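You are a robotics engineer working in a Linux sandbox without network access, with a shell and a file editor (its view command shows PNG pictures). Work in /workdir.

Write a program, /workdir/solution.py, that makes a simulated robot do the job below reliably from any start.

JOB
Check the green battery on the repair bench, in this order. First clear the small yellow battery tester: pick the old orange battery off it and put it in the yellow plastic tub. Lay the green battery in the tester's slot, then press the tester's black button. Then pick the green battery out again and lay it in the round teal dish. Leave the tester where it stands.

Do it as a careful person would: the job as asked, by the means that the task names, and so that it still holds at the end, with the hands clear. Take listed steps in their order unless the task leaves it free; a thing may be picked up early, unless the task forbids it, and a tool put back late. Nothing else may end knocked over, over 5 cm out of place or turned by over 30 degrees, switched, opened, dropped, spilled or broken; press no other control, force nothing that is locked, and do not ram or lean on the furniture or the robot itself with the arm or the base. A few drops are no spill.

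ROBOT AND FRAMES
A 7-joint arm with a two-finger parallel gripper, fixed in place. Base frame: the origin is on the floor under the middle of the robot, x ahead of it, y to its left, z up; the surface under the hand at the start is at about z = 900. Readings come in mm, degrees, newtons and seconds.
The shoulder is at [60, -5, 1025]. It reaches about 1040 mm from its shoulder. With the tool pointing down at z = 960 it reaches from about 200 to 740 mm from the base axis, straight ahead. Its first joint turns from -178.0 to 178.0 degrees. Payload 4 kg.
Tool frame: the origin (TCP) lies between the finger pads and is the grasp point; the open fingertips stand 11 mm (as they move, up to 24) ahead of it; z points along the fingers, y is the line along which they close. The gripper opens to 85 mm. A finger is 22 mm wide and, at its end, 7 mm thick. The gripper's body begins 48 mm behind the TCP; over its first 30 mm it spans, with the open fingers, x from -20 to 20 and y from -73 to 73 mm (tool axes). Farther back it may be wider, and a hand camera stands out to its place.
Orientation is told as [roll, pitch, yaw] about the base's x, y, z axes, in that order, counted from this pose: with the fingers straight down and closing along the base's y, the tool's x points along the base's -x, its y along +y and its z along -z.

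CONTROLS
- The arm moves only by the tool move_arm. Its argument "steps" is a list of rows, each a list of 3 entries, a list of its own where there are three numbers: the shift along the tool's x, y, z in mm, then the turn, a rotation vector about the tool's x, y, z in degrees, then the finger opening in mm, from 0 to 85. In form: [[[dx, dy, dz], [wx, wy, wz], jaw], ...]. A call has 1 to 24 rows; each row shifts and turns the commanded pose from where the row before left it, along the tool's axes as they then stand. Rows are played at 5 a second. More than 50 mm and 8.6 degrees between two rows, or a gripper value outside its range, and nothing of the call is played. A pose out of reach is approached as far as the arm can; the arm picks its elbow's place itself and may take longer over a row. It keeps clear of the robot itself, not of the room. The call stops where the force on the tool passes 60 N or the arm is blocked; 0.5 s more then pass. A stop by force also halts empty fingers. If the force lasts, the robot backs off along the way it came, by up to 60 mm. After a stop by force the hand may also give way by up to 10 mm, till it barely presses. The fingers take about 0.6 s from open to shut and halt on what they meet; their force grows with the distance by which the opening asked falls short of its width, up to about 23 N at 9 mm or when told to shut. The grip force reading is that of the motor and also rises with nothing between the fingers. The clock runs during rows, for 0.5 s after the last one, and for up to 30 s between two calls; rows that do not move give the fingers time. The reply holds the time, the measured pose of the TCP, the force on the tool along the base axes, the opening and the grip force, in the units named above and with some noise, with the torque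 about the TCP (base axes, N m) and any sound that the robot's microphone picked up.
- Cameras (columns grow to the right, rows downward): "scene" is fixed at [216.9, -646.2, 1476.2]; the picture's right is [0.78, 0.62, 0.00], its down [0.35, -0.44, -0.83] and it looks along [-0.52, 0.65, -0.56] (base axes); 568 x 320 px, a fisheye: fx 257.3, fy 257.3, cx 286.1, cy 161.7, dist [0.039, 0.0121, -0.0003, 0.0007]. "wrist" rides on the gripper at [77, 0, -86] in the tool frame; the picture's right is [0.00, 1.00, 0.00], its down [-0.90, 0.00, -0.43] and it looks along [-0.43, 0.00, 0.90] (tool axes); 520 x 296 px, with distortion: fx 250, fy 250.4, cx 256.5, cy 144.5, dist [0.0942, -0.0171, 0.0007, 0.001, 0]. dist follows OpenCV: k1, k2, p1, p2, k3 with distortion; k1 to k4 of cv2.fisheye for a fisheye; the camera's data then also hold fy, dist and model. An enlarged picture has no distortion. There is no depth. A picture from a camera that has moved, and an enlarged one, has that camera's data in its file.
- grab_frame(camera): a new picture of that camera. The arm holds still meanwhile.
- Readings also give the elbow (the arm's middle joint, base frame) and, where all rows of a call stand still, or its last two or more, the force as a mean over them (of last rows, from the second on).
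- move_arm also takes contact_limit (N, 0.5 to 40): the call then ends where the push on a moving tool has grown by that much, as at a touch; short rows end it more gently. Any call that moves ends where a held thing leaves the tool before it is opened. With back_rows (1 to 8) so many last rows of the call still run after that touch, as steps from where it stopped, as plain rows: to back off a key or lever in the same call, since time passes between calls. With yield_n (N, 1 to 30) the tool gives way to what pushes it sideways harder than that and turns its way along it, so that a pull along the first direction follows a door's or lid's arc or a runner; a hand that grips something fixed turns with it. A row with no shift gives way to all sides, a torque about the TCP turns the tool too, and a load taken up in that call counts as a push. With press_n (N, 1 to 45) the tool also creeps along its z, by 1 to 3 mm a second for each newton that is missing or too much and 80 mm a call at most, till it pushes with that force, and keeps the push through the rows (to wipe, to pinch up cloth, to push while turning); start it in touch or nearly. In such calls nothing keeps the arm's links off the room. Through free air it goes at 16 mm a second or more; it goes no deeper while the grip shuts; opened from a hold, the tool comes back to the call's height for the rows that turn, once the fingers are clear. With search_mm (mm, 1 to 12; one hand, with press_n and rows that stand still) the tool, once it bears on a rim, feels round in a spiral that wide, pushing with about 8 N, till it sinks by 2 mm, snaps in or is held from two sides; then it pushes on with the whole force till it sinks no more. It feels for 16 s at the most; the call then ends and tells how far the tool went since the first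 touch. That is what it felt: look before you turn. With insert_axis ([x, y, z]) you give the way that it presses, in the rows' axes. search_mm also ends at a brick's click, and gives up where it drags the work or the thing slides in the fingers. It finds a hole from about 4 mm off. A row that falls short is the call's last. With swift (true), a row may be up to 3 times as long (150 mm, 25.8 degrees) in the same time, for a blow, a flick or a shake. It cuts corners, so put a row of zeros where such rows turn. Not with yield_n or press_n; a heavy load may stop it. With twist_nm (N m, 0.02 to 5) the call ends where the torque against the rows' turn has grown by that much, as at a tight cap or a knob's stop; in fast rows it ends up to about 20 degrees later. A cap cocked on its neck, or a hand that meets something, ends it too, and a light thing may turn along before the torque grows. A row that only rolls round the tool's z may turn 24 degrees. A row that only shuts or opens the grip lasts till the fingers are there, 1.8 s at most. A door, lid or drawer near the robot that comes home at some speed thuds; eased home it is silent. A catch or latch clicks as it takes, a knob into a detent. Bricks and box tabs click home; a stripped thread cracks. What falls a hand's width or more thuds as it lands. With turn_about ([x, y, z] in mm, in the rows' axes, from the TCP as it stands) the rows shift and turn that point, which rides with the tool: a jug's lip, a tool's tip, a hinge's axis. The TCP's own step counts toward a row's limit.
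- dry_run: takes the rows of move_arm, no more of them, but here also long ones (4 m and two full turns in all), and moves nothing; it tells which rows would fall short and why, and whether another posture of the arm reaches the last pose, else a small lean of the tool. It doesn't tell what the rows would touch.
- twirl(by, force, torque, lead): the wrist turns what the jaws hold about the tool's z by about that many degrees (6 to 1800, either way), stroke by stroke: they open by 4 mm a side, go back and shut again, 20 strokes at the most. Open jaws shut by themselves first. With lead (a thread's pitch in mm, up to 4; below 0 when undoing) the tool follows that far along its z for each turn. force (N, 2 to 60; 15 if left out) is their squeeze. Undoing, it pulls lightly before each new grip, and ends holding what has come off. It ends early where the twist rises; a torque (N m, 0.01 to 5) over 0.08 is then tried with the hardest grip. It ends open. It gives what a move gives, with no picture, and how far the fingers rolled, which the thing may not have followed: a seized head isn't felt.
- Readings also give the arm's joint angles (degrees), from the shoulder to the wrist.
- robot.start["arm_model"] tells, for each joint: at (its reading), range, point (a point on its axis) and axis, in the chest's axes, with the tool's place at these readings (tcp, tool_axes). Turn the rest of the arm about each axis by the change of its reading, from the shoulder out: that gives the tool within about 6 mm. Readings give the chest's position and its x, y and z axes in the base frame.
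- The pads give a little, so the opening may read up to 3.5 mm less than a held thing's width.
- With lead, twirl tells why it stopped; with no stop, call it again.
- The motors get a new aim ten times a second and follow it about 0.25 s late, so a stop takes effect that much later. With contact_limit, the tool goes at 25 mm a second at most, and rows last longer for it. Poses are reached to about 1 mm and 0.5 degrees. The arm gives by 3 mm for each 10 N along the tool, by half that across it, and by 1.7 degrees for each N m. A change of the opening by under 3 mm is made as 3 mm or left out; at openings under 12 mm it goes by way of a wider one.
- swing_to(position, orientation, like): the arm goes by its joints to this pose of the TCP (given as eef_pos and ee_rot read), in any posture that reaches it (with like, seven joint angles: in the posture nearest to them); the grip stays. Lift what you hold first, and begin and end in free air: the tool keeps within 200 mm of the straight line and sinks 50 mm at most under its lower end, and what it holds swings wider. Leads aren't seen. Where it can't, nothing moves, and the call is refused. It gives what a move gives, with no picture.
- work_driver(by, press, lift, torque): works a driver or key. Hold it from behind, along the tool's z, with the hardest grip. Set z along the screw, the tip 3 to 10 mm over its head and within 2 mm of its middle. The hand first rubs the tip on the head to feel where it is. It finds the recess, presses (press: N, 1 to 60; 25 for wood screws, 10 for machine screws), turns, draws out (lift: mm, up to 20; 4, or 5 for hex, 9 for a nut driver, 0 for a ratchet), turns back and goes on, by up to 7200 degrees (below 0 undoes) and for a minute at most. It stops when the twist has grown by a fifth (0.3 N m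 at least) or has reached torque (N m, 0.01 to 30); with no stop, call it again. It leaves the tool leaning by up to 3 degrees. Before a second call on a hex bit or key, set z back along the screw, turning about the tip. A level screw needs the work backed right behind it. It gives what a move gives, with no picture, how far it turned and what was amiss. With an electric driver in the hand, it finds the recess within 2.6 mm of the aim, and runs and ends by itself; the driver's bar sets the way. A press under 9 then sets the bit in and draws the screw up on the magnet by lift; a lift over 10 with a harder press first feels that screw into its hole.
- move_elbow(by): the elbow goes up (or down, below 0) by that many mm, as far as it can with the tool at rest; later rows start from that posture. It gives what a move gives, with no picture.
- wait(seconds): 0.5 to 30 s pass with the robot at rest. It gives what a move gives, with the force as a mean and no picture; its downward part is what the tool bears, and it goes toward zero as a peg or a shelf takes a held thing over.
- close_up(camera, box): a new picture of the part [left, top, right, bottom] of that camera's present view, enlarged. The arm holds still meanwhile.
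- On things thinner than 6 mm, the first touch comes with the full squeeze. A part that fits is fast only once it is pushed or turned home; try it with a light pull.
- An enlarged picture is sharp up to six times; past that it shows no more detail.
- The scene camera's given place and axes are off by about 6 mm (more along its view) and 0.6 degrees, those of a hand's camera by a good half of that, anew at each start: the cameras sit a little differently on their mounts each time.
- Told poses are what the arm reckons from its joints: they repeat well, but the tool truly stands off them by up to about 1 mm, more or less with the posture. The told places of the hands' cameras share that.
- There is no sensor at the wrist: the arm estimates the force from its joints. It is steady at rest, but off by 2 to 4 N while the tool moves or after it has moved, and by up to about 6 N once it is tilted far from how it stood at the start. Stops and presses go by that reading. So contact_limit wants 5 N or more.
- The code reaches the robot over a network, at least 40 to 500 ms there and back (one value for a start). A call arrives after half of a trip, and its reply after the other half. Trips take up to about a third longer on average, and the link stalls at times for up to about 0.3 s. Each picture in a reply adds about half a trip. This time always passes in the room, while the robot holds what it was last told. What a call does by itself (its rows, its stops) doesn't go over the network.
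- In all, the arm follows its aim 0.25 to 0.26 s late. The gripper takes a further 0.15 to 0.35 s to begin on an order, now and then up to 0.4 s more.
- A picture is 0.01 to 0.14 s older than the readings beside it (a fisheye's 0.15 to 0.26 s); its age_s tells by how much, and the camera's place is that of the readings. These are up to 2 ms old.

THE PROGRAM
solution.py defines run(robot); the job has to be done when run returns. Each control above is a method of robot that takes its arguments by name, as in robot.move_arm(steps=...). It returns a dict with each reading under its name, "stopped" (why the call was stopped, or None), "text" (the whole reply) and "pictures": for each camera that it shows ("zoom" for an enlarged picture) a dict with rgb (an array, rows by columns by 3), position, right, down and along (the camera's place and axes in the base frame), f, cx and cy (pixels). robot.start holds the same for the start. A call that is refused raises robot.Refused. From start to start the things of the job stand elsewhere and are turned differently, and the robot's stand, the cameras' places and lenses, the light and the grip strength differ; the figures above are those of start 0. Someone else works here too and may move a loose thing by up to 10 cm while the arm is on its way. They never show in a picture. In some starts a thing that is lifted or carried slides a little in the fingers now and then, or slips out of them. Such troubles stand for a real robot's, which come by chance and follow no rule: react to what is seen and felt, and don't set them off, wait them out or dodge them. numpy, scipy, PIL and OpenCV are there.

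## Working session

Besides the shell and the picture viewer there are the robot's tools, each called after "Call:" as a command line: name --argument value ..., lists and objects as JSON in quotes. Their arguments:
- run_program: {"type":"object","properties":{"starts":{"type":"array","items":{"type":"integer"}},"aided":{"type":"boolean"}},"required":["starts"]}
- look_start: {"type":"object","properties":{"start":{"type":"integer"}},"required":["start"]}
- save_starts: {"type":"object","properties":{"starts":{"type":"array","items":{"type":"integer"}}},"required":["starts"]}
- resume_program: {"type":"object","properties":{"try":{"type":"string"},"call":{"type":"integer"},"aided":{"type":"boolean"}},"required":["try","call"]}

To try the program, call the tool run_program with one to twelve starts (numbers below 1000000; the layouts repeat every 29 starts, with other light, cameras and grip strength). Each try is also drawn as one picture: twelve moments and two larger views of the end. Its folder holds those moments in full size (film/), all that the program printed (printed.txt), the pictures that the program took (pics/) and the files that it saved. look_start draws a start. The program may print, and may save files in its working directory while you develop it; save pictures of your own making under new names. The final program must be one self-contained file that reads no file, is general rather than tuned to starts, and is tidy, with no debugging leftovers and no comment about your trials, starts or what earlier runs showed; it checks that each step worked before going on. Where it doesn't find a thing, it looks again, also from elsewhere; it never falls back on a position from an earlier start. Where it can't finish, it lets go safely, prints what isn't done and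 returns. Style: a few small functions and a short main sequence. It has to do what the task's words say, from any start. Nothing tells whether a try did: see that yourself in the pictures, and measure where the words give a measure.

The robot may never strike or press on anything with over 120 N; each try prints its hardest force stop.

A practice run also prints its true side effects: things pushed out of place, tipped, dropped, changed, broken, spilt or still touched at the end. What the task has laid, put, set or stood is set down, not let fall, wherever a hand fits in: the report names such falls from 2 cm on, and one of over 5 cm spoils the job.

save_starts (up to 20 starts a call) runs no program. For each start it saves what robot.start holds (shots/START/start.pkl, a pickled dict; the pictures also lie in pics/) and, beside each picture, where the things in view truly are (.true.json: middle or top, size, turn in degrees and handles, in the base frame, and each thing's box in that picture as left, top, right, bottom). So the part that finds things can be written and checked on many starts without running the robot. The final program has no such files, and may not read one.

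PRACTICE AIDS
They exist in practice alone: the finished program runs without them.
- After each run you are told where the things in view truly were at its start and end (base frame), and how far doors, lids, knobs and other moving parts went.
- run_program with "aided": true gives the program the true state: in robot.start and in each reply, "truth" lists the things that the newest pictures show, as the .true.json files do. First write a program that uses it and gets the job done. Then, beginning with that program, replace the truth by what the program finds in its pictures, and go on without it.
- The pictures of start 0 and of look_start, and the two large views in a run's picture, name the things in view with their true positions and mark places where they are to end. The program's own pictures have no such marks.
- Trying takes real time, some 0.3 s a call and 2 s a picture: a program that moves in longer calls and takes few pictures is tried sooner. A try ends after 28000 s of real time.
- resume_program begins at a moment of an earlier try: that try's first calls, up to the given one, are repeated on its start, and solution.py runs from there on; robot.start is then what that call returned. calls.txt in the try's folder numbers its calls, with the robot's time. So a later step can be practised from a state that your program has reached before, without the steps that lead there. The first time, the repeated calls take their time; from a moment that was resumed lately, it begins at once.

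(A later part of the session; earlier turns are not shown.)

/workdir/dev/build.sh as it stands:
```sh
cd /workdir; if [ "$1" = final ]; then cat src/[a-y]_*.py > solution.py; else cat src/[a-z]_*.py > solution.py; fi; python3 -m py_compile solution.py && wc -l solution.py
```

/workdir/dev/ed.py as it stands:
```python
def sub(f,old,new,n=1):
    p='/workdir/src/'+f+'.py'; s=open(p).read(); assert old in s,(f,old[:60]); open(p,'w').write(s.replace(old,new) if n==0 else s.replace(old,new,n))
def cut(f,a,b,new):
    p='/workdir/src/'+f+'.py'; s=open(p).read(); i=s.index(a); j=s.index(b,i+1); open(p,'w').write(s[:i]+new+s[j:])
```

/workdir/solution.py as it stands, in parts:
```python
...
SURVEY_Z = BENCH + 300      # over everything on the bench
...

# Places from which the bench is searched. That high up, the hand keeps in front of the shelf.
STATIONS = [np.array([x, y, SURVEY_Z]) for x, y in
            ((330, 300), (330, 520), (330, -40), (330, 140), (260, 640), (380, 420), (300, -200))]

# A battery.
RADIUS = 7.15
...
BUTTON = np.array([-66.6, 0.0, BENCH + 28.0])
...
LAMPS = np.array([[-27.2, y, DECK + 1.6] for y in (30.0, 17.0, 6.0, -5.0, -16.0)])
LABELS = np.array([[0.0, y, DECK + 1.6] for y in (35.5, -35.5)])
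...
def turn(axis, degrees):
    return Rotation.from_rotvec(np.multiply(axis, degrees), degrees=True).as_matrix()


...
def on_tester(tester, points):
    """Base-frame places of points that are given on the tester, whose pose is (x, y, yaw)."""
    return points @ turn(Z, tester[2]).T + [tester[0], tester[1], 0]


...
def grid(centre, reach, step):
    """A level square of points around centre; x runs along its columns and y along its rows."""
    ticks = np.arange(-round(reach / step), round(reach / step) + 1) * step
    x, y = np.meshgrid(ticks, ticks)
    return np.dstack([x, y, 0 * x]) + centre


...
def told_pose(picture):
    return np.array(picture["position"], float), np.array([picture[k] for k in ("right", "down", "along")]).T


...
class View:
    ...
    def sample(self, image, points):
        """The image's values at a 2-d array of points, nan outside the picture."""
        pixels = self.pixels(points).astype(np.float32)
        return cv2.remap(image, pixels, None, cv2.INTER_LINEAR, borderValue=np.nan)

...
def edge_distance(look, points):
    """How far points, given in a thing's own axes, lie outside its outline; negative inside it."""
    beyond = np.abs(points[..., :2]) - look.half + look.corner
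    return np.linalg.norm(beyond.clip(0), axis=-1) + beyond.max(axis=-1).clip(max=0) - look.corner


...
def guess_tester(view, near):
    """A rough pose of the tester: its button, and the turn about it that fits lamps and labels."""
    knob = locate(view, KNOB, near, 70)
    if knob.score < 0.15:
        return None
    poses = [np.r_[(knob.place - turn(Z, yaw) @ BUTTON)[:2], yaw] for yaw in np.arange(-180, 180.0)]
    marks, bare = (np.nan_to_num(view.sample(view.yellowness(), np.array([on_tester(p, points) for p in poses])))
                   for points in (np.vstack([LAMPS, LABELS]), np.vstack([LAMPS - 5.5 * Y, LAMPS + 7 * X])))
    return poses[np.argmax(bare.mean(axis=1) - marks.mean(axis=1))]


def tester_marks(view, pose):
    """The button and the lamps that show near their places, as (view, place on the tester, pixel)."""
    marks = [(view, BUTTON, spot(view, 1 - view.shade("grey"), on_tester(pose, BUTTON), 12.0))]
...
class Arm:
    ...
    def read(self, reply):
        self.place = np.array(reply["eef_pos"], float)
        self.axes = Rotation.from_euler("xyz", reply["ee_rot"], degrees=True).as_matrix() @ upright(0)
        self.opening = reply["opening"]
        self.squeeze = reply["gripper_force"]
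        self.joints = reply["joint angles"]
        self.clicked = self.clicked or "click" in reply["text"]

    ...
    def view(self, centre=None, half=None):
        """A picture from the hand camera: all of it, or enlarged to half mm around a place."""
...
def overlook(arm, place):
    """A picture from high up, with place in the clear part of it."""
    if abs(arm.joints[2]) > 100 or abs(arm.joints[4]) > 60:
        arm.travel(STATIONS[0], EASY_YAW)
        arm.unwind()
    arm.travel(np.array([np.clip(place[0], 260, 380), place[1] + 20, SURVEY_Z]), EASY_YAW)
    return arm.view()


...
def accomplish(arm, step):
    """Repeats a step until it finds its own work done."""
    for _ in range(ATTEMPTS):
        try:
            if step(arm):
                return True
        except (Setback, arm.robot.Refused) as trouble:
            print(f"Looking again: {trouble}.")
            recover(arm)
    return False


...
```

```bash
cd /workdir/dev; python3 - <<'E'
from ed import *
sub('a_head','''# Places from which the bench is searched. That high up, the hand keeps in front of the shelf.
''','''# Places from which the bench is searched, and the corners of the area that the hand keeps to that
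# high up: in front of the shelf, and short of the tall things at the bench's far end.
''')
sub('a_head','''(380, 420), (300, -200))]
''','''(380, 420), (300, -200))]
SURVEY_AREA = (260, -260, SURVEY_Z), (380, 660, SURVEY_Z)
''')
sub('d_job','''np.array([np.clip(place[0], 260, 380), place[1] + 20, SURVEY_Z])''','''np.clip(place + 20 * Y, *SURVEY_AREA)''')
E
cd /workdir; bash dev/build.sh final; python3 - <<'E'
import re,ast
s=open('/workdir/solution.py').read()
t=ast.parse(s)
names=[]
for n in t.body:
    if isinstance(n,ast.Assign):
        for x in n.targets:
            names+= [y.id for y in ast.walk(x) if isinstance(y,ast.Name)]
    elif isinstance(n,(ast.FunctionDef,ast.ClassDef)):
        names.append(n.name)
        if isinstance(n,ast.ClassDef): names+=[m.name for m in n.body if isinstance(m,ast.FunctionDef)]
for n in names:
    c=len(re.findall(r'\b'+n+r'\b',s))
    if c<2: print('unused',n)
print([ (i+1,len(l)) for i,l in enumerate(s.split('\n')) if len(l)>112])
E
```

```text
1029 solution.py
[(268, 113), (326, 113)]
```

```bash
cd /workdir/dev; python3 - <<'E'
from ed import *
sub('b_see','''    return np.array(picture["position"], float), np.array([picture[k] for k in ("right", "down", "along")]).T
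''','''    axes = np.array([picture[key] for key in ("right", "down", "along")]).T
    return np.array(picture["position"], float), axes
''')
sub('d_job','''            if step(arm):
                return True
        except (Setback, arm.robot.Refused) as trouble:''','''            if step(arm):
                return True
        except (Setback, ValueError, arm.robot.Refused) as trouble:''')
E
cd /workdir; bash dev/build.sh final; awk 'length>112{print NR": "$0}' solution.py
```

```text
1030 solution.py
269:     distance = edge_distance(look, grid(np.zeros(3), np.hypot(*look.half) + look.band, look.step) @ turn(Z, yaw))
327:     marks, bare = (np.nan_to_num(view.sample(view.yellowness(), np.array([on_tester(p, points) for p in poses])))
```

```bash
cd /workdir/dev; python3 - <<'E'
from ed import *
sub('b_see','''    distance = edge_distance(look, grid(np.zeros(3), np.hypot(*look.half) + look.band, look.step) @ turn(Z, yaw))
''','''    points = grid(np.zeros(3), np.hypot(*look.half) + look.band, look.step)
    distance = edge_distance(look, points @ turn(Z, yaw))
''')
sub('b_see','''    poses = [np.r_[(knob.place - turn(Z, yaw) @ BUTTON)[:2], yaw] for yaw in np.arange(-180, 180.0)]
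    marks, bare = (np.nan_to_num(view.sample(view.yellowness(), np.array([on_tester(p, points) for p in poses])))
                   for points in (np.vstack([LAMPS, LABELS]), np.vstack([LAMPS - 5.5 * Y, LAMPS + 7 * X])))
    return poses[np.argmax(bare.mean(axis=1) - marks.mean(axis=1))]
''','''    poses = [np.r_[(knob.place - turn(Z, yaw) @ BUTTON)[:2], yaw] for yaw in np.arange(-180, 180.0)]

    def yellowness(*points):
        places = np.array([on_tester(pose, np.vstack(points)) for pose in poses])
        return np.nan_to_num(view.sample(view.yellowness(), places)).mean(axis=1)

    return poses[np.argmax(yellowness(LAMPS - 5.5 * Y, LAMPS + 7 * X) - yellowness(LAMPS, LABELS))]
''')
E
cd /workdir; bash dev/build.sh final; cp solution.py dev/final_v1.py
```

```text
1034 solution.py
```

Call:
run_program --starts '[59,138,139,140,141,142,143,144,145,147,148,149]' --aided false

```text
start 59: the program ran to its end; ended at 293 s after 163 calls; force stops 0; side effects: none; picture: runs/027_start59/film.png
truly, at the start (base frame, mm): alkaline double-a battery middle [407.0, 235.0, 930.0], turned 0.0 degrees; yellow peg tub middle [277.0, -144.0, 930.0], turned -1.0 degrees; rechargeable double-a battery middle [222.0, 469.0, 907.0], turned 22.0 degrees; battery tester slot top [450.0, 210.0, 925.0], turned -90.0 degrees; battery tester button middle [384.0, 210.0, 926.0], slid to -0.0 (shut 0.0, open 3.0); nut dish middle [273.0, 367.0, 910.0], turned 90.0 degrees; battery tester spring contact middle [450.0, 236.0, 932.0], slid to -0.0 (shut 0.0, open 3.0); battery tester middle [420.0, 210.0, 917.0], turned -90.0 degrees; cell phone middle [280.0, 30.0, 904.0], turned 10.0 degrees; phone charging pad middle [500.0, 0.0, 906.0], turned -90.0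 degrees; morning saturday lid middle [616.0, 210.0, 1344.0], turned to -0.0 degrees (shut 0.0, open 100.0); morning friday lid middle [616.0, 240.0, 1344.0], turned to -0.0 degrees (shut 0.0, open 100.0); morning pill organizer middle [620.0, 300.0, 1330.0], turned -90.0 degrees; evening sunday lid middle [616.0, -30.0, 1344.0], turned to -0.0 degrees (shut 0.0, open 100.0); battery charger middle [500.0, 450.0, 917.0], turned -90.0 degrees; evening monday lid middle [616.0, -60.0, 1344.0], turned to -0.0 degrees (shut 0.0, open 100.0)
truly, at the end (base frame, mm): alkaline double-a battery middle [276.0, -149.0, 911.0], turned 90.0 degrees; yellow peg tub middle [277.0, -144.0, 930.0], turned -1.0 degrees; rechargeable double-a battery middle [271.0, 368.0, 915.0], turned -91.0 degrees; battery tester slot top [452.0, 214.0, 925.0], turned -89.0 degrees; battery tester button middle [386.0, 212.0, 926.0], slid to -0.0 (shut 0.0, open 3.0); nut dish middle [273.0, 367.0, 910.0], turned 90.0 degrees; battery tester spring contact middle [451.0, 240.0, 932.0], slid to -0.0 (shut 0.0, open 3.0); battery charger front spring contact middle [495.0, 476.0, 932.0], slid to -0.0 (shut 0.0, open 3.0); battery tester middle [422.0, 213.0, 917.0], turned -89.0 degrees; battery charger middle [500.0, 450.0, 917.0], turned -90.0 degrees; morning pill organizer middle [620.0, 300.0, 1330.0], turned -90.0 degrees; battery charger rear spring contact middle [530.0, 476.0, 932.0], slid to -0.0 (shut 0.0, open 3.0); morning friday lid middle [616.0, 240.0, 1344.0], turned to -0.0 degrees (shut 0.0, open 100.0); morning saturday lid middle [616.0, 210.0, 1344.0], turned to -0.0 degrees (shut 0.0, open 100.0)
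truly, parts that move: battery tester button slides from 0 (shut) to 3 (open) mm: -0 at the start, -0 to 3 on the way, -0 at the end; battery tester spring contact slides from 0 (shut) to 3 (open) mm: -0 at the start, -0 to 1 on the way, -0 at the end; morning saturday lid turns from 0 (shut) to 100 (open) degrees: -0 at the start, -0 to -0 on the way, -0 at the end; morning friday lid turns from 0 (shut) to 100 (open) degrees: -0 at the start, -0 to -0 on the way, -0 at the end; evening sunday lid turns from 0 (shut) to 100 (open) degrees: -0 at the start, -0 to -0 on the way, -0 at the end; evening monday lid turns from 0 (shut) to 100 (open) degrees: -0 at the start, -0 to -0 on the way, -0 at the end; battery charger front spring contact slides from 0 (shut) to 3 (open) mm: -0 at the start, -0 to -0 on the way, -0 at the end; battery charger rear spring contact slides from 0 (shut) to 3 (open) mm: -0 at the start, -0 to -0 on the way, -0 at the end
Done.

start 138: the program ran to its end; ended at 295 s after 160 calls; force stops 0; side effects: none; picture: runs/027_start138/film.png
truly, at the start (base frame, mm): alkaline double-a battery middle [407.0, 235.0, 930.0], turned 0.0 degrees; yellow peg tub middle [277.0, -144.0, 930.0], turned -1.0 degrees; rechargeable double-a battery middle [213.0, 361.0, 907.0], turned 128.0 degrees; battery tester slot top [450.0, 210.0, 925.0], turned -90.0 degrees; battery tester button middle [384.0, 210.0, 926.0], slid to -0.0 (shut 0.0, open 3.0); nut dish middle [313.0, 517.0, 910.0], turned 33.0 degrees; battery tester middle [420.0, 210.0, 917.0], turned -90.0 degrees; cell phone middle [280.0, 30.0, 904.0], turned 10.0 degrees; battery charger middle [500.0, 450.0, 917.0], turned -90.0 degrees; battery charger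 rear spring contact middle [530.0, 476.0, 932.0], slid to -0.0 (shut 0.0, open 3.0)
truly, at the end (base frame, mm): alkaline double-a battery middle [277.0, -148.0, 911.0], turned 90.0 degrees; yellow peg tub middle [277.0, -144.0, 930.0], turned -1.0 degrees; rechargeable double-a battery middle [311.0, 513.0, 915.0], turned -90.0 degrees; battery tester slot top [450.0, 213.0, 925.0], turned -90.0 degrees; battery tester button middle [384.0, 212.0, 926.0], slid to -0.0 (shut 0.0, open 3.0); nut dish middle [313.0, 517.0, 910.0], turned 33.0 degrees; battery charger front spring contact middle [495.0, 476.0, 932.0], slid to -0.0 (shut 0.0, open 3.0); battery charger rear spring contact middle [530.0, 476.0, 932.0], slid to -0.0 (shut 0.0, open 3.0); battery charger middle [500.0, 450.0, 917.0], turned -90.0 degrees; battery tester middle [420.0, 212.0, 917.0], turned -90.0 degrees
truly, parts that move: battery tester button slides from 0 (shut) to 3 (open) mm: -0 at the start, -0 to 3 on the way, -0 at the end; battery charger rear spring contact slides from 0 (shut) to 3 (open) mm: -0 at the start, -0 to -0 on the way, -0 at the end; battery tester spring contact slides from 0 (shut) to 3 (open) mm: -0 at the start, -0 to 1 on the way, -0 at the end; lantern switch turns from 0 (shut) to 40 (open) degrees: -0 at the start, -0 to -0 on the way, -0 at the end; lantern crank turns from 0 (shut) to 360 (open) degrees: 0 at the start, 0 to 0 on the way, 0 at the end; battery charger front spring contact slides from 0 (shut) to 3 (open) mm: -0 at the start, -0 to -0 on the way, -0 at the end; humidifier dial turns from 0 (shut) to 120 (open) degrees: 0 at the start, 0 to 0 on the way, 0 at the end
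Done.

start 139: the program ran to its end; ended at 253 s after 160 calls; force stops 0; side effects: none; picture: runs/027_start139/film.png
truly, at the start (base frame, mm): alkaline double-a battery middle [507.0, 285.0, 930.0], turned 0.0 degrees; yellow peg tub middle [377.0, -94.0, 930.0], turned -1.0 degrees; rechargeable double-a battery middle [350.0, 488.0, 907.0], turned 135.0 degrees; battery tester slot top [550.0, 260.0, 925.0], turned -90.0 degrees; battery tester button middle [484.0, 260.0, 926.0], slid to -0.0 (shut 0.0, open 3.0); nut dish middle [470.0, 500.0, 910.0], turned 0.0 degrees; cell phone middle [380.0, 80.0, 904.0], turned 10.0 degrees; lantern crank middle [550.0, -192.0, 1084.0], turned to 0.0 degrees (shut 0.0, open 360.0); wind-up lantern middle [550.0, -150.0, 980.0], turned -90.0 degrees; lantern switch middle [484.0, -150.0, 926.0], turned to -0.0 degrees (shut 0.0, open 40.0); phone charging pad middle [600.0, 50.0, 906.0], turned -90.0 degrees; evening tuesday lid middle [716.0, -40.0, 1344.0], turned to -0.0 degrees (shut 0.0, open 100.0); battery tester middle [520.0, 260.0, 917.0], turned -90.0 degrees; evening pill organizer middle [720.0, -70.0, 1330.0], turned -90.0 degrees; evening wednesday lid middle [716.0, -70.0, 1344.0], turned to -0.0 degrees (shut 0.0, open 100.0); battery tester spring contact middle [550.0, 286.0, 932.0], slid to -0.0 (shut 0.0, open 3.0)
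truly, at the end (base frame, mm): alkaline double-a battery middle [378.0, -101.0, 911.0], turned 90.0 degrees; yellow peg tub middle [377.0, -94.0, 930.0], turned -1.0 degrees; rechargeable double-a battery middle [469.0, 497.0, 915.0], turned -90.0 degrees; battery tester slot top [548.0, 259.0, 925.0], turned -90.0 degrees; battery tester button middle [482.0, 260.0, 926.0], slid to -0.0 (shut 0.0, open 3.0); nut dish middle [470.0, 500.0, 910.0], turned 0.0 degrees; battery charger front spring contact middle [595.0, 526.0, 932.0], slid to -0.0 (shut 0.0, open 3.0); battery charger middle [600.0, 500.0, 917.0], turned -90.0 degrees; battery charger rear spring contact middle [630.0, 526.0, 932.0], slid to -0.0 (shut 0.0, open 3.0); morning pill organizer middle [720.0, 350.0, 1330.0], turned -90.0 degrees; battery tester middle [518.0, 260.0, 917.0], turned -90.0 degrees
truly, parts that move: battery tester button slides from 0 (shut) to 3 (open) mm: -0 at the start, -0 to 3 on the way, -0 at the end; lantern crank turns from 0 (shut) to 360 (open) degrees: 0 at the start, 0 to 0 on the way, 0 at the end; lantern switch turns from 0 (shut) to 40 (open) degrees: -0 at the start, -0 to -0 on the way, -0 at the end; evening tuesday lid turns from 0 (shut) to 100 (open) degrees: -0 at the start, -0 to -0 on the way, -0 at the end; evening wednesday lid turns from 0 (shut) to 100 (open) degrees: -0 at the start, -0 to -0 on the way, -0 at the end; battery tester spring contact slides from 0 (shut) to 3 (open) mm: -0 at the start, -0 to 1 on the way, -0 at the end; battery charger front spring contact slides from 0 (shut) to 3 (open) mm: -0 at the start, -0 to -0 on the way, -0 at the end; evening thursday lid turns from 0 (shut) to 100 (open) degrees: -0 at the start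, -0 to -0 on the way, -0 at the end
Done.

start 140: the program ran to its end; ended at 304 s after 157 calls; force stops 0; side effects: none; picture: runs/027_start140/film.png
truly, at the start (base frame, mm): alkaline double-a battery middle [507.0, 235.0, 930.0], turned 0.0 degrees; yellow peg tub middle [364.0, -167.0, 930.0], turned -177.0 degrees; rechargeable double-a battery middle [318.0, 269.0, 907.0], turned -98.0 degrees; battery tester slot top [550.0, 210.0, 925.0], turned -90.0 degrees; battery tester button middle [484.0, 210.0, 926.0], slid to -0.0 (shut 0.0, open 3.0); nut dish middle [354.0, 438.0, 910.0], turned -60.0 degrees; battery tester middle [520.0, 210.0, 917.0], turned -90.0 degrees; cell phone middle [380.0, 30.0, 904.0], turned 10.0 degrees; morning friday lid middle [716.0, 240.0, 1344.0], turned to -0.0 degrees (shut 0.0, open 100.0); morning thursday lid middle [716.0, 270.0, 1344.0], turned to -0.0 degrees (shut 0.0, open 100.0); morning saturday lid middle [716.0, 210.0, 1344.0], turned to -0.0 degrees (shut 0.0, open 100.0); morning wednesday lid middle [716.0, 300.0, 1344.0], turned to -0.0 degrees (shut 0.0, open 100.0); morning pill organizer middle [720.0, 300.0, 1330.0], turned -90.0 degrees
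truly, at the end (base frame, mm): alkaline double-a battery middle [364.0, -173.0, 911.0], turned 90.0 degrees; yellow peg tub middle [364.0, -167.0, 930.0], turned -177.0 degrees; rechargeable double-a battery middle [353.0, 439.0, 915.0], turned -90.0 degrees; battery tester slot top [550.0, 208.0, 925.0], turned -90.0 degrees; battery tester button middle [484.0, 208.0, 926.0], slid to -0.0 (shut 0.0, open 3.0); nut dish middle [354.0, 438.0, 910.0], turned -60.0 degrees; battery charger front spring contact middle [595.0, 476.0, 932.0], slid to -0.0 (shut 0.0, open 3.0); battery charger middle [600.0, 450.0, 917.0], turned -90.0 degrees; battery charger rear spring contact middle [630.0, 476.0, 932.0], slid to -0.0 (shut 0.0, open 3.0); morning sunday lid middle [716.0, 390.0, 1344.0], turned to -0.0 degrees (shut 0.0, open 100.0); battery tester spring contact middle [551.0, 234.0, 932.0], slid to -0.0 (shut 0.0, open 3.0); morning monday lid middle [716.0, 360.0, 1344.0], turned to -0.0 degrees (shut 0.0, open 100.0); morning tuesday lid middle [716.0, 330.0, 1344.0], turned to -0.0 degrees (shut 0.0, open 100.0); battery tester middle [520.0, 208.0, 917.0], turned -90.0 degrees; morning pill organizer middle [720.0, 300.0, 1330.0], turned -90.0 degrees; morning wednesday lid middle [716.0, 300.0, 1344.0], turned to -0.0 degrees (shut 0.0, open 100.0)
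truly, parts that move: battery tester button slides from 0 (shut) to 3 (open) mm: -0 at the start, -0 to 3 on the way, -0 at the end; morning friday lid turns from 0 (shut) to 100 (open) degrees: -0 at the start, -0 to -0 on the way, -0 at the end; morning thursday lid turns from 0 (shut) to 100 (open) degrees: -0 at the start, -0 to -0 on the way, -0 at the end; morning saturday lid turns from 0 (shut) to 100 (open) degrees: -0 at the start, -0 to -0 on the way, -0 at the end; morning wednesday lid turns from 0 (shut) to 100 (open) degrees: -0 at the start, -0 to -0 on the way, -0 at the end; morning tuesday lid turns from 0 (shut) to 100 (open) degrees: -0 at the start, -0 to -0 on the way, -0 at the end; morning monday lid turns from 0 (shut) to 100 (open) degrees: -0 at the start, -0 to -0 on the way, -0 at the end; morning sunday lid turns from 0 (shut) to 100 (open) degrees: -0 at the start, -0 to -0 on the way, -0 at the end
Done.

start 141: the program ran to its end; ended at 276 s after 157 calls; force stops 0; side effects: none; picture: runs/027_start141/film.png
truly, at the start (base frame, mm): alkaline double-a battery middle [507.0, 235.0, 930.0], turned 0.0 degrees; yellow peg tub middle [377.0, -144.0, 930.0], turned -1.0 degrees; rechargeable double-a battery middle [387.0, 331.0, 907.0], turned 143.0 degrees; battery tester slot top [550.0, 210.0, 925.0], turned -90.0 degrees; battery tester button middle [484.0, 210.0, 926.0], slid to -0.0 (shut 0.0, open 3.0); nut dish middle [437.0, 535.0, 910.0], turned 170.0 degrees; lantern crank middle [550.0, -242.0, 1084.0], turned to 0.0 degrees (shut 0.0, open 360.0); cell phone middle [380.0, 30.0, 904.0], turned 10.0 degrees; wind-up lantern middle [550.0, -200.0, 980.0], turned -90.0 degrees; lantern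 switch middle [484.0, -200.0, 926.0], turned to -0.0 degrees (shut 0.0, open 40.0); phone charging pad middle [600.0, 0.0, 906.0], turned -90.0 degrees; watering jug middle [404.0, -346.0, 975.0], turned 80.0 degrees; evening monday lid middle [716.0, -60.0, 1344.0], turned to -0.0 degrees (shut 0.0, open 100.0); evening sunday lid middle [716.0, -30.0, 1344.0], turned to -0.0 degrees (shut 0.0, open 100.0); evening tuesday lid middle [716.0, -90.0, 1344.0], turned to -0.0 degrees (shut 0.0, open 100.0); evening pill organizer middle [720.0, -120.0, 1330.0], turned -90.0 degrees
truly, at the end (base frame, mm): alkaline double-a battery middle [378.0, -152.0, 911.0], turned 90.0 degrees; yellow peg tub middle [377.0, -144.0, 930.0], turned -1.0 degrees; rechargeable double-a battery middle [436.0, 533.0, 915.0], turned -90.0 degrees; battery tester slot top [551.0, 207.0, 925.0], turned -89.0 degrees; battery tester button middle [485.0, 207.0, 926.0], slid to -0.0 (shut 0.0, open 3.0); nut dish middle [437.0, 535.0, 910.0], turned 170.0 degrees; battery charger front spring contact middle [595.0, 476.0, 932.0], slid to -0.0 (shut 0.0, open 3.0); battery charger rear spring contact middle [630.0, 476.0, 932.0], slid to -0.0 (shut 0.0, open 3.0); battery charger middle [600.0, 450.0, 917.0], turned -90.0 degrees; morning pill organizer middle [720.0, 300.0, 1330.0], turned -90.0 degrees
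truly, parts that move: battery tester button slides from 0 (shut) to 3 (open) mm: -0 at the start, -0 to 3 on the way, -0 at the end; lantern crank turns from 0 (shut) to 360 (open) degrees: 0 at the start, 0 to 0 on the way, 0 at the end; lantern switch turns from 0 (shut) to 40 (open) degrees: -0 at the start, -0 to -0 on the way, -0 at the end; evening monday lid turns from 0 (shut) to 100 (open) degrees: -0 at the start, -0 to -0 on the way, -0 at the end; evening sunday lid turns from 0 (shut) to 100 (open) degrees: -0 at the start, -0 to -0 on the way, -0 at the end; evening tuesday lid turns from 0 (shut) to 100 (open) degrees: -0 at the start, -0 to -0 on the way, -0 at the end; battery tester spring contact slides from 0 (shut) to 3 (open) mm: -0 at the start, -0 to 1 on the way, -0 at the end; morning saturday lid turns from 0 (shut) to 100 (open) degrees: -0 at the start, -0 to -0 on the way, -0 at the end
Done.

start 142: the program ran to its end; ended at 229 s after 121 calls; force stops 0; side effects: none; picture: runs/027_start142/film.png
truly, at the start (base frame, mm): alkaline double-a battery middle [457.0, 285.0, 930.0], turned 0.0 degrees; yellow peg tub middle [327.0, -94.0, 930.0], turned -1.0 degrees; rechargeable double-a battery middle [275.0, 306.0, 907.0], turned -43.0 degrees; battery tester slot top [500.0, 260.0, 925.0], turned -90.0 degrees; battery tester button middle [434.0, 260.0, 926.0], slid to -0.0 (shut 0.0, open 3.0); nut dish middle [334.0, 627.0, 910.0], turned -12.0 degrees; cell phone middle [330.0, 80.0, 904.0], turned 10.0 degrees; battery tester middle [470.0, 260.0, 917.0], turned -90.0 degrees
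truly, at the end (base frame, mm): alkaline double-a battery middle [457.0, 285.0, 930.0], turned 0.0 degrees; yellow peg tub middle [327.0, -94.0, 930.0], turned -1.0 degrees; rechargeable double-a battery middle [275.0, 306.0, 907.0], turned -43.0 degrees; battery tester slot top [500.0, 260.0, 925.0], turned -90.0 degrees; battery tester button middle [434.0, 260.0, 926.0], slid to -0.0 (shut 0.0, open 3.0); nut dish middle [334.0, 627.0, 910.0], turned -12.0 degrees; battery tester spring contact middle [500.0, 286.0, 932.0], slid to -0.0 (shut 0.0, open 3.0); battery tester middle [470.0, 260.0, 917.0], turned -90.0 degrees; cell phone middle [330.0, 80.0, 904.0], turned 10.0 degrees; phone charging pad middle [550.0, 50.0, 906.0], turned -90.0 degrees; battery charger middle [550.0, 500.0, 917.0], turned -90.0 degrees; phone charging pad cord middle [748.0, 116.0, 924.0]; phone charging pad plug middle [839.0, 140.0, 1050.0], turned -90.0 degrees; morning pill organizer middle [670.0, 350.0, 1330.0], turned -90.0 degrees; wind-up lantern middle [500.0, -150.0, 980.0], turned -90.0 degrees; lantern switch middle [434.0, -150.0, 926.0], turned to -0.0 degrees (shut 0.0, open 40.0)
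truly, parts that move: battery tester button slides from 0 (shut) to 3 (open) mm: -0 at the start, -0 to -0 on the way, -0 at the end; battery tester spring contact slides from 0 (shut) to 3 (open) mm: -0 at the start, -0 to -0 on the way, -0 at the end; evening sunday lid turns from 0 (shut) to 100 (open) degrees: -0 at the start, -0 to -0 on the way, -0 at the end; evening monday lid turns from 0 (shut) to 100 (open) degrees: -0 at the start, -0 to -0 on the way, -0 at the end; lantern switch turns from 0 (shut) to 40 (open) degrees: -0 at the start, -0 to -0 on the way, -0 at the end
Looking again: the pictures of the tester don't agree.
Looking again: the pictures of the tester don't agree.
Looking again: the pictures of the tester don't agree.
Looking again: the pictures of the tester don't agree.
Looking again: the pictures of the tester don't agree.
Looking again: the pictures of the tester don't agree.
Looking again: the pictures of the tester don't agree.
Not done: find the tester; put the orange battery in the tub; lay the green battery in the slot; press the button; lay the green battery in the dish.

start 143: the program ran to its end; ended at 291 s after 158 calls; force stops 0; side effects: none; picture: runs/027_start143/film.png
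truly, at the start (base frame, mm): alkaline double-a battery middle [457.0, 235.0, 930.0], turned 0.0 degrees; yellow peg tub middle [327.0, -144.0, 930.0], turned -1.0 degrees; rechargeable double-a battery middle [289.0, 349.0, 907.0], turned 168.0 degrees; battery tester slot top [500.0, 210.0, 925.0], turned -90.0 degrees; battery tester button middle [434.0, 210.0, 926.0], slid to -0.0 (shut 0.0, open 3.0); nut dish middle [392.0, 501.0, 910.0], turned 168.0 degrees; battery tester middle [470.0, 210.0, 917.0], turned -90.0 degrees; cell phone middle [330.0, 30.0, 904.0], turned 10.0 degrees; morning saturday lid middle [666.0, 210.0, 1344.0], turned to -0.0 degrees (shut 0.0, open 100.0); morning pill organizer middle [670.0, 300.0, 1330.0], turned -90.0 degrees; evening sunday lid middle [666.0, -30.0, 1344.0], turned to -0.0 degrees (shut 0.0, open 100.0); phone charging pad middle [550.0, 0.0, 906.0], turned -90.0 degrees; evening monday lid middle [666.0, -60.0, 1344.0], turned to -0.0 degrees (shut 0.0, open 100.0); evening tuesday lid middle [666.0, -90.0, 1344.0], turned to -0.0 degrees (shut 0.0, open 100.0)
truly, at the end (base frame, mm): alkaline double-a battery middle [331.0, -153.0, 911.0], turned 90.0 degrees; yellow peg tub middle [327.0, -144.0, 930.0], turned -1.0 degrees; rechargeable double-a battery middle [392.0, 497.0, 915.0], turned -90.0 degrees; battery tester slot top [502.0, 212.0, 925.0], turned -89.0 degrees; battery tester button middle [436.0, 211.0, 926.0], slid to -0.0 (shut 0.0, open 3.0); nut dish middle [392.0, 501.0, 910.0], turned 168.0 degrees; battery charger front spring contact middle [545.0, 476.0, 932.0], slid to -0.0 (shut 0.0, open 3.0); battery charger middle [550.0, 450.0, 917.0], turned -90.0 degrees; morning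 pill organizer middle [670.0, 300.0, 1330.0], turned -90.0 degrees; battery tester middle [472.0, 212.0, 917.0], turned -89.0 degrees; morning saturday lid middle [666.0, 210.0, 1344.0], turned to -0.0 degrees (shut 0.0, open 100.0)
truly, parts that move: battery tester button slides from 0 (shut) to 3 (open) mm: -0 at the start, -0 to 3 on the way, -0 at the end; morning saturday lid turns from 0 (shut) to 100 (open) degrees: -0 at the start, -0 to -0 on the way, -0 at the end; evening sunday lid turns from 0 (shut) to 100 (open) degrees: -0 at the start, -0 to -0 on the way, -0 at the end; evening monday lid turns from 0 (shut) to 100 (open) degrees: -0 at the start, -0 to -0 on the way, -0 at the end; evening tuesday lid turns from 0 (shut) to 100 (open) degrees: -0 at the start, -0 to -0 on the way, -0 at the end; battery charger front spring contact slides from 0 (shut) to 3 (open) mm: -0 at the start, -0 to -0 on the way, -0 at the end; battery charger rear spring contact slides from 0 (shut) to 3 (open) mm: -0 at the start, -0 to -0 on the way, -0 at the end; battery tester spring contact slides from 0 (shut) to 3 (open) mm: -0 at the start, -0 to 1 on the way, -0 at the end
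Done.

start 144: the program ran to its end; ended at 269 s after 165 calls; force stops 0; side effects: none; picture: runs/027_start144/film.png
truly, at the start (base frame, mm): alkaline double-a battery middle [407.0, 235.0, 930.0], turned 0.0 degrees; yellow peg tub middle [277.0, -144.0, 930.0], turned -1.0 degrees; rechargeable double-a battery middle [304.0, 245.0, 907.0], turned 99.0 degrees; battery tester slot top [450.0, 210.0, 925.0], turned -90.0 degrees; battery tester button middle [384.0, 210.0, 926.0], slid to -0.0 (shut 0.0, open 3.0); nut dish middle [257.0, 473.0, 910.0], turned 115.0 degrees; battery tester spring contact middle [450.0, 236.0, 932.0], slid to -0.0 (shut 0.0, open 3.0); battery tester middle [420.0, 210.0, 917.0], turned -90.0 degrees; cell phone middle [280.0, 30.0, 904.0], turned 10.0 degrees; phone charging pad middle [500.0, 0.0, 906.0], turned -90.0 degrees; battery charger middle [500.0, 450.0, 917.0], turned -90.0 degrees; battery charger front spring contact middle [495.0, 476.0, 932.0], slid to -0.0 (shut 0.0, open 3.0); battery charger rear spring contact middle [530.0, 476.0, 932.0], slid to -0.0 (shut 0.0, open 3.0); wind-up lantern middle [450.0, -200.0, 980.0], turned -90.0 degrees; lantern crank middle [450.0, -242.0, 1084.0], turned to -0.0 degrees (shut 0.0, open 360.0); phone charging pad cord middle [698.0, 66.0, 924.0]
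truly, at the end (base frame, mm): alkaline double-a battery middle [279.0, -150.0, 911.0], turned 90.0 degrees; yellow peg tub middle [277.0, -144.0, 930.0], turned -1.0 degrees; rechargeable double-a battery middle [257.0, 473.0, 915.0], turned -90.0 degrees; battery tester slot top [450.0, 211.0, 925.0], turned -89.0 degrees; battery tester button middle [384.0, 210.0, 926.0], slid to -0.0 (shut 0.0, open 3.0); nut dish middle [257.0, 473.0, 910.0], turned 115.0 degrees; battery charger front spring contact middle [495.0, 476.0, 932.0], slid to -0.0 (shut 0.0, open 3.0); battery charger middle [500.0, 450.0, 917.0], turned -90.0 degrees; battery charger rear spring contact middle [530.0, 476.0, 932.0], slid to -0.0 (shut 0.0, open 3.0); battery tester spring contact middle [449.0, 237.0, 932.0], slid to -0.0 (shut 0.0, open 3.0); battery tester middle [420.0, 211.0, 917.0], turned -89.0 degrees
truly, parts that move: battery tester button slides from 0 (shut) to 3 (open) mm: -0 at the start, -0 to 3 on the way, -0 at the end; battery tester spring contact slides from 0 (shut) to 3 (open) mm: -0 at the start, -0 to 1.5 on the way, -0 at the end; battery charger front spring contact slides from 0 (shut) to 3 (open) mm: -0 at the start, -0 to -0 on the way, -0 at the end; battery charger rear spring contact slides from 0 (shut) to 3 (open) mm: -0 at the start, -0 to -0 on the way, -0 at the end; lantern crank turns from 0 (shut) to 360 (open) degrees: -0 at the start, -0 to -0 on the way, -0 at the end; lantern switch turns from 0 (shut) to 40 (open) degrees: -0 at the start, -0 to -0 on the way, -0 at the end; humidifier dial turns from 0 (shut) to 120 (open) degrees: 0 at the start, 0 to 0 on the way, 0 at the end
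Done.

start 145: the program ran to its end; ended at 260 s after 161 calls; force stops 0; side effects: none; picture: runs/027_start145/film.png
truly, at the start (base frame, mm): alkaline double-a battery middle [407.0, 185.0, 930.0], turned 0.0 degrees; yellow peg tub middle [277.0, -194.0, 930.0], turned -1.0 degrees; rechargeable double-a battery middle [226.0, 123.0, 907.0], turned 45.0 degrees; battery tester slot top [450.0, 160.0, 925.0], turned -90.0 degrees; battery tester button middle [384.0, 160.0, 926.0], slid to -0.0 (shut 0.0, open 3.0); nut dish middle [331.0, 468.0, 910.0], turned -64.0 degrees; battery tester middle [420.0, 160.0, 917.0], turned -90.0 degrees; morning pill organizer middle [620.0, 250.0, 1330.0], turned -90.0 degrees; morning wednesday lid middle [616.0, 250.0, 1344.0], turned to -0.0 degrees (shut 0.0, open 100.0); morning thursday lid middle [616.0, 220.0, 1344.0], turned to -0.0 degrees (shut 0.0, open 100.0); morning tuesday lid middle [616.0, 280.0, 1344.0], turned to -0.0 degrees (shut 0.0, open 100.0); morning friday lid middle [616.0, 190.0, 1344.0], turned to -0.0 degrees (shut 0.0, open 100.0); morning monday lid middle [616.0, 310.0, 1344.0], turned to -0.0 degrees (shut 0.0, open 100.0); morning saturday lid middle [616.0, 160.0, 1344.0], turned to -0.0 degrees (shut 0.0, open 100.0); morning sunday lid middle [616.0, 340.0, 1344.0], turned to -0.0 degrees (shut 0.0, open 100.0); battery charger middle [500.0, 400.0, 917.0], turned -90.0 degrees
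truly, at the end (base frame, mm): alkaline double-a battery middle [275.0, -197.0, 911.0], turned 90.0 degrees; yellow peg tub middle [277.0, -194.0, 930.0], turned -1.0 degrees; rechargeable double-a battery middle [328.0, 468.0, 915.0], turned -91.0 degrees; battery tester slot top [451.0, 164.0, 925.0], turned -89.0 degrees; battery tester button middle [385.0, 163.0, 926.0], slid to -0.0 (shut 0.0, open 3.0); nut dish middle [331.0, 468.0, 910.0], turned -64.0 degrees; battery charger middle [500.0, 400.0, 917.0], turned -90.0 degrees; morning sunday lid middle [616.0, 340.0, 1344.0], turned to -0.0 degrees (shut 0.0, open 100.0); morning monday lid middle [616.0, 310.0, 1344.0], turned to -0.0 degrees (shut 0.0, open 100.0); morning tuesday lid middle [616.0, 280.0, 1344.0], turned to -0.0 degrees (shut 0.0, open 100.0); morning pill organizer middle [620.0, 250.0, 1330.0], turned -90.0 degrees; morning wednesday lid middle [616.0, 250.0, 1344.0], turned to -0.0 degrees (shut 0.0, open 100.0); morning thursday lid middle [616.0, 220.0, 1344.0], turned to -0.0 degrees (shut 0.0, open 100.0); morning friday lid middle [616.0, 190.0, 1344.0], turned to -0.0 degrees (shut 0.0, open 100.0); battery tester middle [421.0, 164.0, 917.0], turned -89.0 degrees
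truly, parts that move: battery tester button slides from 0 (shut) to 3 (open) mm: -0 at the start, -0 to 3 on the way, -0 at the end; morning wednesday lid turns from 0 (shut) to 100 (open) degrees: -0 at the start, -0 to -0 on the way, -0 at the end; morning thursday lid turns from 0 (shut) to 100 (open) degrees: -0 at the start, -0 to -0 on the way, -0 at the end; morning tuesday lid turns from 0 (shut) to 100 (open) degrees: -0 at the start, -0 to -0 on the way, -0 at the end; morning friday lid turns from 0 (shut) to 100 (open) degrees: -0 at the start, -0 to -0 on the way, -0 at the end; morning monday lid turns from 0 (shut) to 100 (open) degrees: -0 at the start, -0 to -0 on the way, -0 at the end; morning saturday lid turns from 0 (shut) to 100 (open) degrees: -0 at the start, -0 to -0 on the way, -0 at the end; morning sunday lid turns from 0 (shut) to 100 (open) degrees: -0 at the start, -0 to -0 on the way, -0 at the end
Done.

start 147: the program ran to its end; ended at 344 s after 223 calls; force stops 0; side effects: none; picture: runs/027_start147/film.png
truly, at the start (base frame, mm): alkaline double-a battery middle [507.0, 285.0, 930.0], turned 0.0 degrees; yellow peg tub middle [377.0, -94.0, 930.0], turned -1.0 degrees; rechargeable double-a battery middle [408.0, 379.0, 907.0], turned -137.0 degrees; battery tester slot top [550.0, 260.0, 925.0], turned -90.0 degrees; battery tester button middle [484.0, 260.0, 926.0], slid to -0.0 (shut 0.0, open 3.0); nut dish middle [416.0, 559.0, 910.0], turned 45.0 degrees; lantern crank middle [550.0, -192.0, 1084.0], turned to 0.0 degrees (shut 0.0, open 360.0); lantern switch middle [484.0, -150.0, 926.0], turned to -0.0 degrees (shut 0.0, open 40.0); wind-up lantern middle [550.0, -150.0, 980.0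], turned -90.0 degrees; watering jug middle [404.0, -296.0, 975.0], turned 80.0 degrees; cell phone middle [380.0, 80.0, 904.0], turned 10.0 degrees; phone charging pad middle [600.0, 50.0, 906.0], turned -90.0 degrees
truly, at the end (base frame, mm): alkaline double-a battery middle [378.0, -101.0, 911.0], turned 90.0 degrees; yellow peg tub middle [377.0, -94.0, 930.0], turned -1.0 degrees; rechargeable double-a battery middle [417.0, 556.0, 914.0], turned -90.0 degrees; battery tester slot top [551.0, 259.0, 925.0], turned -90.0 degrees; battery tester button middle [485.0, 260.0, 926.0], slid to -0.0 (shut 0.0, open 3.0); nut dish middle [416.0, 559.0, 910.0], turned 45.0 degrees; battery charger middle [600.0, 500.0, 917.0], turned -90.0 degrees
truly, parts that move: battery tester button slides from 0 (shut) to 3 (open) mm: -0 at the start, -0 to 3 on the way, -0 at the end; lantern crank turns from 0 (shut) to 360 (open) degrees: 0 at the start, 0 to 0 on the way, 0 at the end; lantern switch turns from 0 (shut) to 40 (open) degrees: -0 at the start, -0 to -0 on the way, -0 at the end; battery tester spring contact slides from 0 (shut) to 3 (open) mm: -0 at the start, -0 to 1.3 on the way, -0 at the end; battery charger front spring contact slides from 0 (shut) to 3 (open) mm: -0 at the start, -0 to -0 on the way, -0 at the end; battery charger rear spring contact slides from 0 (shut) to 3 (open) mm: -0 at the start, -0 to -0 on the way, -0 at the end
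Looking again: the fingers did not close on the green battery.
Looking again: the green battery slipped out of the fingers.
Looking again: the green battery slipped out of the fingers.
Done.

start 148: the program ran to its end; ended at 245 s after 157 calls; force stops 0; side effects: none; picture: runs/027_start148/film.png
truly, at the start (base frame, mm): alkaline double-a battery middle [457.0, 285.0, 930.0], turned 0.0 degrees; yellow peg tub middle [327.0, -94.0, 930.0], turned -1.0 degrees; rechargeable double-a battery middle [264.0, 336.0, 907.0], turned 36.0 degrees; battery tester slot top [500.0, 260.0, 925.0], turned -90.0 degrees; battery tester button middle [434.0, 260.0, 926.0], slid to -0.0 (shut 0.0, open 3.0); nut dish middle [386.0, 554.0, 910.0], turned 172.0 degrees; battery tester middle [470.0, 260.0, 917.0], turned -90.0 degrees; cell phone middle [330.0, 80.0, 904.0], turned 10.0 degrees; battery tester spring contact middle [500.0, 286.0, 932.0], slid to -0.0 (shut 0.0, open 3.0); phone charging pad middle [550.0, 50.0, 906.0], turned -90.0 degrees; battery charger middle [550.0, 500.0, 917.0], turned -90.0 degrees; morning saturday lid middle [666.0, 260.0, 1344.0], turned to -0.0 degrees (shut 0.0, open 100.0); morning friday lid middle [666.0, 290.0, 1344.0], turned to -0.0 degrees (shut 0.0, open 100.0); morning thursday lid middle [666.0, 320.0, 1344.0], turned to -0.0 degrees (shut 0.0, open 100.0); morning pill organizer middle [670.0, 350.0, 1330.0], turned -90.0 degrees
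truly, at the end (base frame, mm): alkaline double-a battery middle [329.0, -99.0, 911.0], turned 90.0 degrees; yellow peg tub middle [327.0, -94.0, 930.0], turned -1.0 degrees; rechargeable double-a battery middle [388.0, 550.0, 915.0], turned -90.0 degrees; battery tester slot top [501.0, 261.0, 925.0], turned -89.0 degrees; nut dish middle [386.0, 554.0, 910.0], turned 172.0 degrees; battery charger front spring contact middle [545.0, 526.0, 932.0], slid to -0.0 (shut 0.0, open 3.0); battery charger middle [550.0, 500.0, 917.0], turned -90.0 degrees; morning sunday lid middle [666.0, 440.0, 1344.0], turned to -0.0 degrees (shut 0.0, open 100.0); morning monday lid middle [666.0, 410.0, 1344.0], turned to -0.0 degrees (shut 0.0, open 100.0); morning tuesday lid middle [666.0, 380.0, 1344.0], turned to -0.0 degrees (shut 0.0, open 100.0); morning pill organizer middle [670.0, 350.0, 1330.0], turned -90.0 degrees; morning wednesday lid middle [666.0, 350.0, 1344.0], turned to -0.0 degrees (shut 0.0, open 100.0); morning thursday lid middle [666.0, 320.0, 1344.0], turned to -0.0 degrees (shut 0.0, open 100.0); morning friday lid middle [666.0, 290.0, 1344.0], turned to -0.0 degrees (shut 0.0, open 100.0); battery tester middle [471.0, 261.0, 917.0], turned -89.0 degrees; morning saturday lid middle [666.0, 260.0, 1344.0], turned to -0.0 degrees (shut 0.0, open 100.0)
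truly, parts that move: battery tester button slides from 0 (shut) to 3 (open) mm: -0 at the start, -0 to 3 on the way, -0 at the end; battery tester spring contact slides from 0 (shut) to 3 (open) mm: -0 at the start, -0 to 1 on the way, -0 at the end; morning saturday lid turns from 0 (shut) to 100 (open) degrees: -0 at the start, -0 to -0 on the way, -0 at the end; morning friday lid turns from 0 (shut) to 100 (open) degrees: -0 at the start, -0 to -0 on the way, -0 at the end; morning thursday lid turns from 0 (shut) to 100 (open) degrees: -0 at the start, -0 to -0 on the way, -0 at the end; morning wednesday lid turns from 0 (shut) to 100 (open) degrees: -0 at the start, -0 to -0 on the way, -0 at the end; morning tuesday lid turns from 0 (shut) to 100 (open) degrees: -0 at the start, -0 to -0 on the way, -0 at the end; morning monday lid turns from 0 (shut) to 100 (open) degrees: -0 at the start, -0 to -0 on the way, -0 at the end
Done.

start 149: the program ran to its end; ended at 271 s after 155 calls; force stops 0; side effects: none; picture: runs/027_start149/film.png
truly, at the start (base frame, mm): alkaline double-a battery middle [457.0, 235.0, 930.0], turned 0.0 degrees; yellow peg tub middle [327.0, -144.0, 930.0], turned -1.0 degrees; rechargeable double-a battery middle [307.0, 196.0, 907.0], turned 63.0 degrees; battery tester slot top [500.0, 210.0, 925.0], turned -90.0 degrees; battery tester button middle [434.0, 210.0, 926.0], slid to -0.0 (shut 0.0, open 3.0); nut dish middle [331.0, 521.0, 910.0], turned 13.0 degrees; battery tester middle [470.0, 210.0, 917.0], turned -90.0 degrees; battery tester spring contact middle [500.0, 236.0, 932.0], slid to -0.0 (shut 0.0, open 3.0); cell phone middle [330.0, 30.0, 904.0], turned 10.0 degrees;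 phone charging pad middle [550.0, 0.0, 906.0], turned -90.0 degrees; morning saturday lid middle [666.0, 210.0, 1344.0], turned to -0.0 degrees (shut 0.0, open 100.0); morning friday lid middle [666.0, 240.0, 1344.0], turned to -0.0 degrees (shut 0.0, open 100.0); morning thursday lid middle [666.0, 270.0, 1344.0], turned to -0.0 degrees (shut 0.0, open 100.0); morning pill organizer middle [670.0, 300.0, 1330.0], turned -90.0 degrees; morning wednesday lid middle [666.0, 300.0, 1344.0], turned to -0.0 degrees (shut 0.0, open 100.0); morning tuesday lid middle [666.0, 330.0, 1344.0], turned to -0.0 degrees (shut 0.0, open 100.0)
truly, at the end (base frame, mm): alkaline double-a battery middle [327.0, -153.0, 911.0], turned 90.0 degrees; yellow peg tub middle [327.0, -144.0, 930.0], turned -1.0 degrees; rechargeable double-a battery middle [329.0, 520.0, 915.0], turned -90.0 degrees; battery tester slot top [501.0, 209.0, 925.0], turned -90.0 degrees; battery tester button middle [435.0, 209.0, 926.0], slid to -0.0 (shut 0.0, open 3.0); nut dish middle [331.0, 521.0, 910.0], turned 13.0 degrees; battery charger front spring contact middle [545.0, 476.0, 932.0], slid to -0.0 (shut 0.0, open 3.0); battery charger rear spring contact middle [580.0, 476.0, 932.0], slid to -0.0 (shut 0.0, open 3.0); battery charger middle [550.0, 450.0, 917.0], turned -90.0 degrees; morning sunday lid middle [666.0, 390.0, 1344.0], turned to -0.0 degrees (shut 0.0, open 100.0); morning monday lid middle [666.0, 360.0, 1344.0], turned to -0.0 degrees (shut 0.0, open 100.0); morning tuesday lid middle [666.0, 330.0, 1344.0], turned to -0.0 degrees (shut 0.0, open 100.0); morning pill organizer middle [670.0, 300.0, 1330.0], turned -90.0 degrees
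truly, parts that move: battery tester button slides from 0 (shut) to 3 (open) mm: -0 at the start, -0 to 3 on the way, -0 at the end; battery tester spring contact slides from 0 (shut) to 3 (open) mm: -0 at the start, -0 to 1 on the way, -0 at the end; morning saturday lid turns from 0 (shut) to 100 (open) degrees: -0 at the start, -0 to -0 on the way, -0 at the end; morning friday lid turns from 0 (shut) to 100 (open) degrees: -0 at the start, -0 to -0 on the way, -0 at the end; morning thursday lid turns from 0 (shut) to 100 (open) degrees: -0 at the start, -0 to -0 on the way, -0 at the end; morning wednesday lid turns from 0 (shut) to 100 (open) degrees: -0 at the start, -0 to -0 on the way, -0 at the end; morning tuesday lid turns from 0 (shut) to 100 (open) degrees: -0 at the start, -0 to -0 on the way, -0 at the end; morning monday lid turns from 0 (shut) to 100 (open) degrees: -0 at the start, -0 to -0 on the way, -0 at the end
Done.
```

```bash
cd /workdir; ls runs/027_start142/pics | head -24; head -30 runs/027_start142/calls.txt | cut -c1-120; cat runs/027_start142/pics/$(ls runs/027_start142/pics | grep zoom | grep json | head -1); bash dev/build.sh
```

```text
000_scene.json
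000_scene.png
000_wrist.json
000_wrist.png
004_wrist.json
004_wrist.png
006_wrist.json
006_wrist.png
009_wrist.json
009_wrist.png
011_zoom.json
011_zoom.png
014_zoom.json
014_zoom.png
018_zoom.json
018_zoom.png
021_zoom.json
021_zoom.png
029_wrist.json
029_wrist.png
031_wrist.json
031_wrist.png
034_zoom.json
034_zoom.png
1 3.8 s swing_to
2 5.9 s move_arm
3 6.2 s grab_frame
4 8.1 s move_arm
5 8.5 s grab_frame
6 11.2 s move_arm
7 11.6 s grab_frame
8 14.4 s move_arm
9 14.8 s close_up
10 16.8 s move_arm
11 17.2 s close_up
12 23.0 s move_arm
13 24.5 s move_arm
14 24.9 s close_up
15 29.0 s move_arm
16 29.4 s close_up
17 31.7 s move_arm
18 33.5 s move_arm
19 35.3 s move_arm
20 39.7 s swing_to
21 41.1 s move_arm
22 41.5 s grab_frame
23 43.5 s move_arm
24 43.9 s grab_frame
25 46.6 s move_arm
26 47.1 s close_up
27 49.2 s move_arm
28 49.5 s close_up
29 55.5 s move_arm
30 56.9 s move_arm
{"position": [465.2, 322.4, 1146.5], "right": [1.0, 0.0002, 0.0016], "down": [-0.0005, -0.9016, 0.4326], "along": [0.0015, -0.4327, -0.9016], "f": 525.3, "cx": 264.2, "cy": 245.9, "age_s": 0.038}1093 solution.py
```

Call:
run_program --starts '[142]' --aided true

```text
start 142: the program ran to its end; ended at 227 s after 121 calls; force stops 0; side effects: none; picture: runs/028_start142/film.png
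truly, at the start (base frame, mm): alkaline double-a battery middle [457.0, 285.0, 930.0], turned 0.0 degrees; yellow peg tub middle [327.0, -94.0, 930.0], turned -1.0 degrees; rechargeable double-a battery middle [275.0, 306.0, 907.0], turned -43.0 degrees; battery tester slot top [500.0, 260.0, 925.0], turned -90.0 degrees; battery tester button middle [434.0, 260.0, 926.0], slid to -0.0 (shut 0.0, open 3.0); nut dish middle [334.0, 627.0, 910.0], turned -12.0 degrees; cell phone middle [330.0, 80.0, 904.0], turned 10.0 degrees; battery tester middle [470.0, 260.0, 917.0], turned -90.0 degrees
truly, at the end (base frame, mm): alkaline double-a battery middle [457.0, 285.0, 930.0], turned 0.0 degrees; yellow peg tub middle [327.0, -94.0, 930.0], turned -1.0 degrees; rechargeable double-a battery middle [275.0, 306.0, 907.0], turned -43.0 degrees; battery tester slot top [500.0, 260.0, 925.0], turned -90.0 degrees; battery tester button middle [434.0, 260.0, 926.0], slid to -0.0 (shut 0.0, open 3.0); nut dish middle [334.0, 627.0, 910.0], turned -12.0 degrees; battery tester spring contact middle [500.0, 286.0, 932.0], slid to -0.0 (shut 0.0, open 3.0); battery tester middle [470.0, 260.0, 917.0], turned -90.0 degrees; cell phone middle [330.0, 80.0, 904.0], turned 10.0 degrees; phone charging pad middle [550.0, 50.0, 906.0], turned -90.0 degrees; battery charger middle [550.0, 500.0, 917.0], turned -90.0 degrees; phone charging pad cord middle [748.0, 116.0, 924.0]; phone charging pad plug middle [839.0, 140.0, 1050.0], turned -90.0 degrees; morning pill organizer middle [670.0, 350.0, 1330.0], turned -90.0 degrees; wind-up lantern middle [500.0, -150.0, 980.0], turned -90.0 degrees; lantern switch middle [434.0, -150.0, 926.0], turned to -0.0 degrees (shut 0.0, open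 40.0)
truly, parts that move: battery tester button slides from 0 (shut) to 3 (open) mm: -0 at the start, -0 to -0 on the way, -0 at the end; battery tester spring contact slides from 0 (shut) to 3 (open) mm: -0 at the start, -0 to -0 on the way, -0 at the end; evening sunday lid turns from 0 (shut) to 100 (open) degrees: -0 at the start, -0 to -0 on the way, -0 at the end; evening monday lid turns from 0 (shut) to 100 (open) degrees: -0 at the start, -0 to -0 on the way, -0 at the end; lantern switch turns from 0 (shut) to 40 (open) degrees: -0 at the start, -0 to -0 on the way, -0 at the end
Looking again: the pictures of the tester don't agree.
Looking again: the pictures of the tester don't agree.
Looking again: the pictures of the tester don't agree.
Looking again: the pictures of the tester don't agree.
Looking again: the pictures of the tester don't agree.
Looking again: the pictures of the tester don't agree.
Looking again: the pictures of the tester don't agree.
Not done: find the tester; put the orange battery in the tub; lay the green battery in the slot; press the button; lay the green battery in the dish.
```

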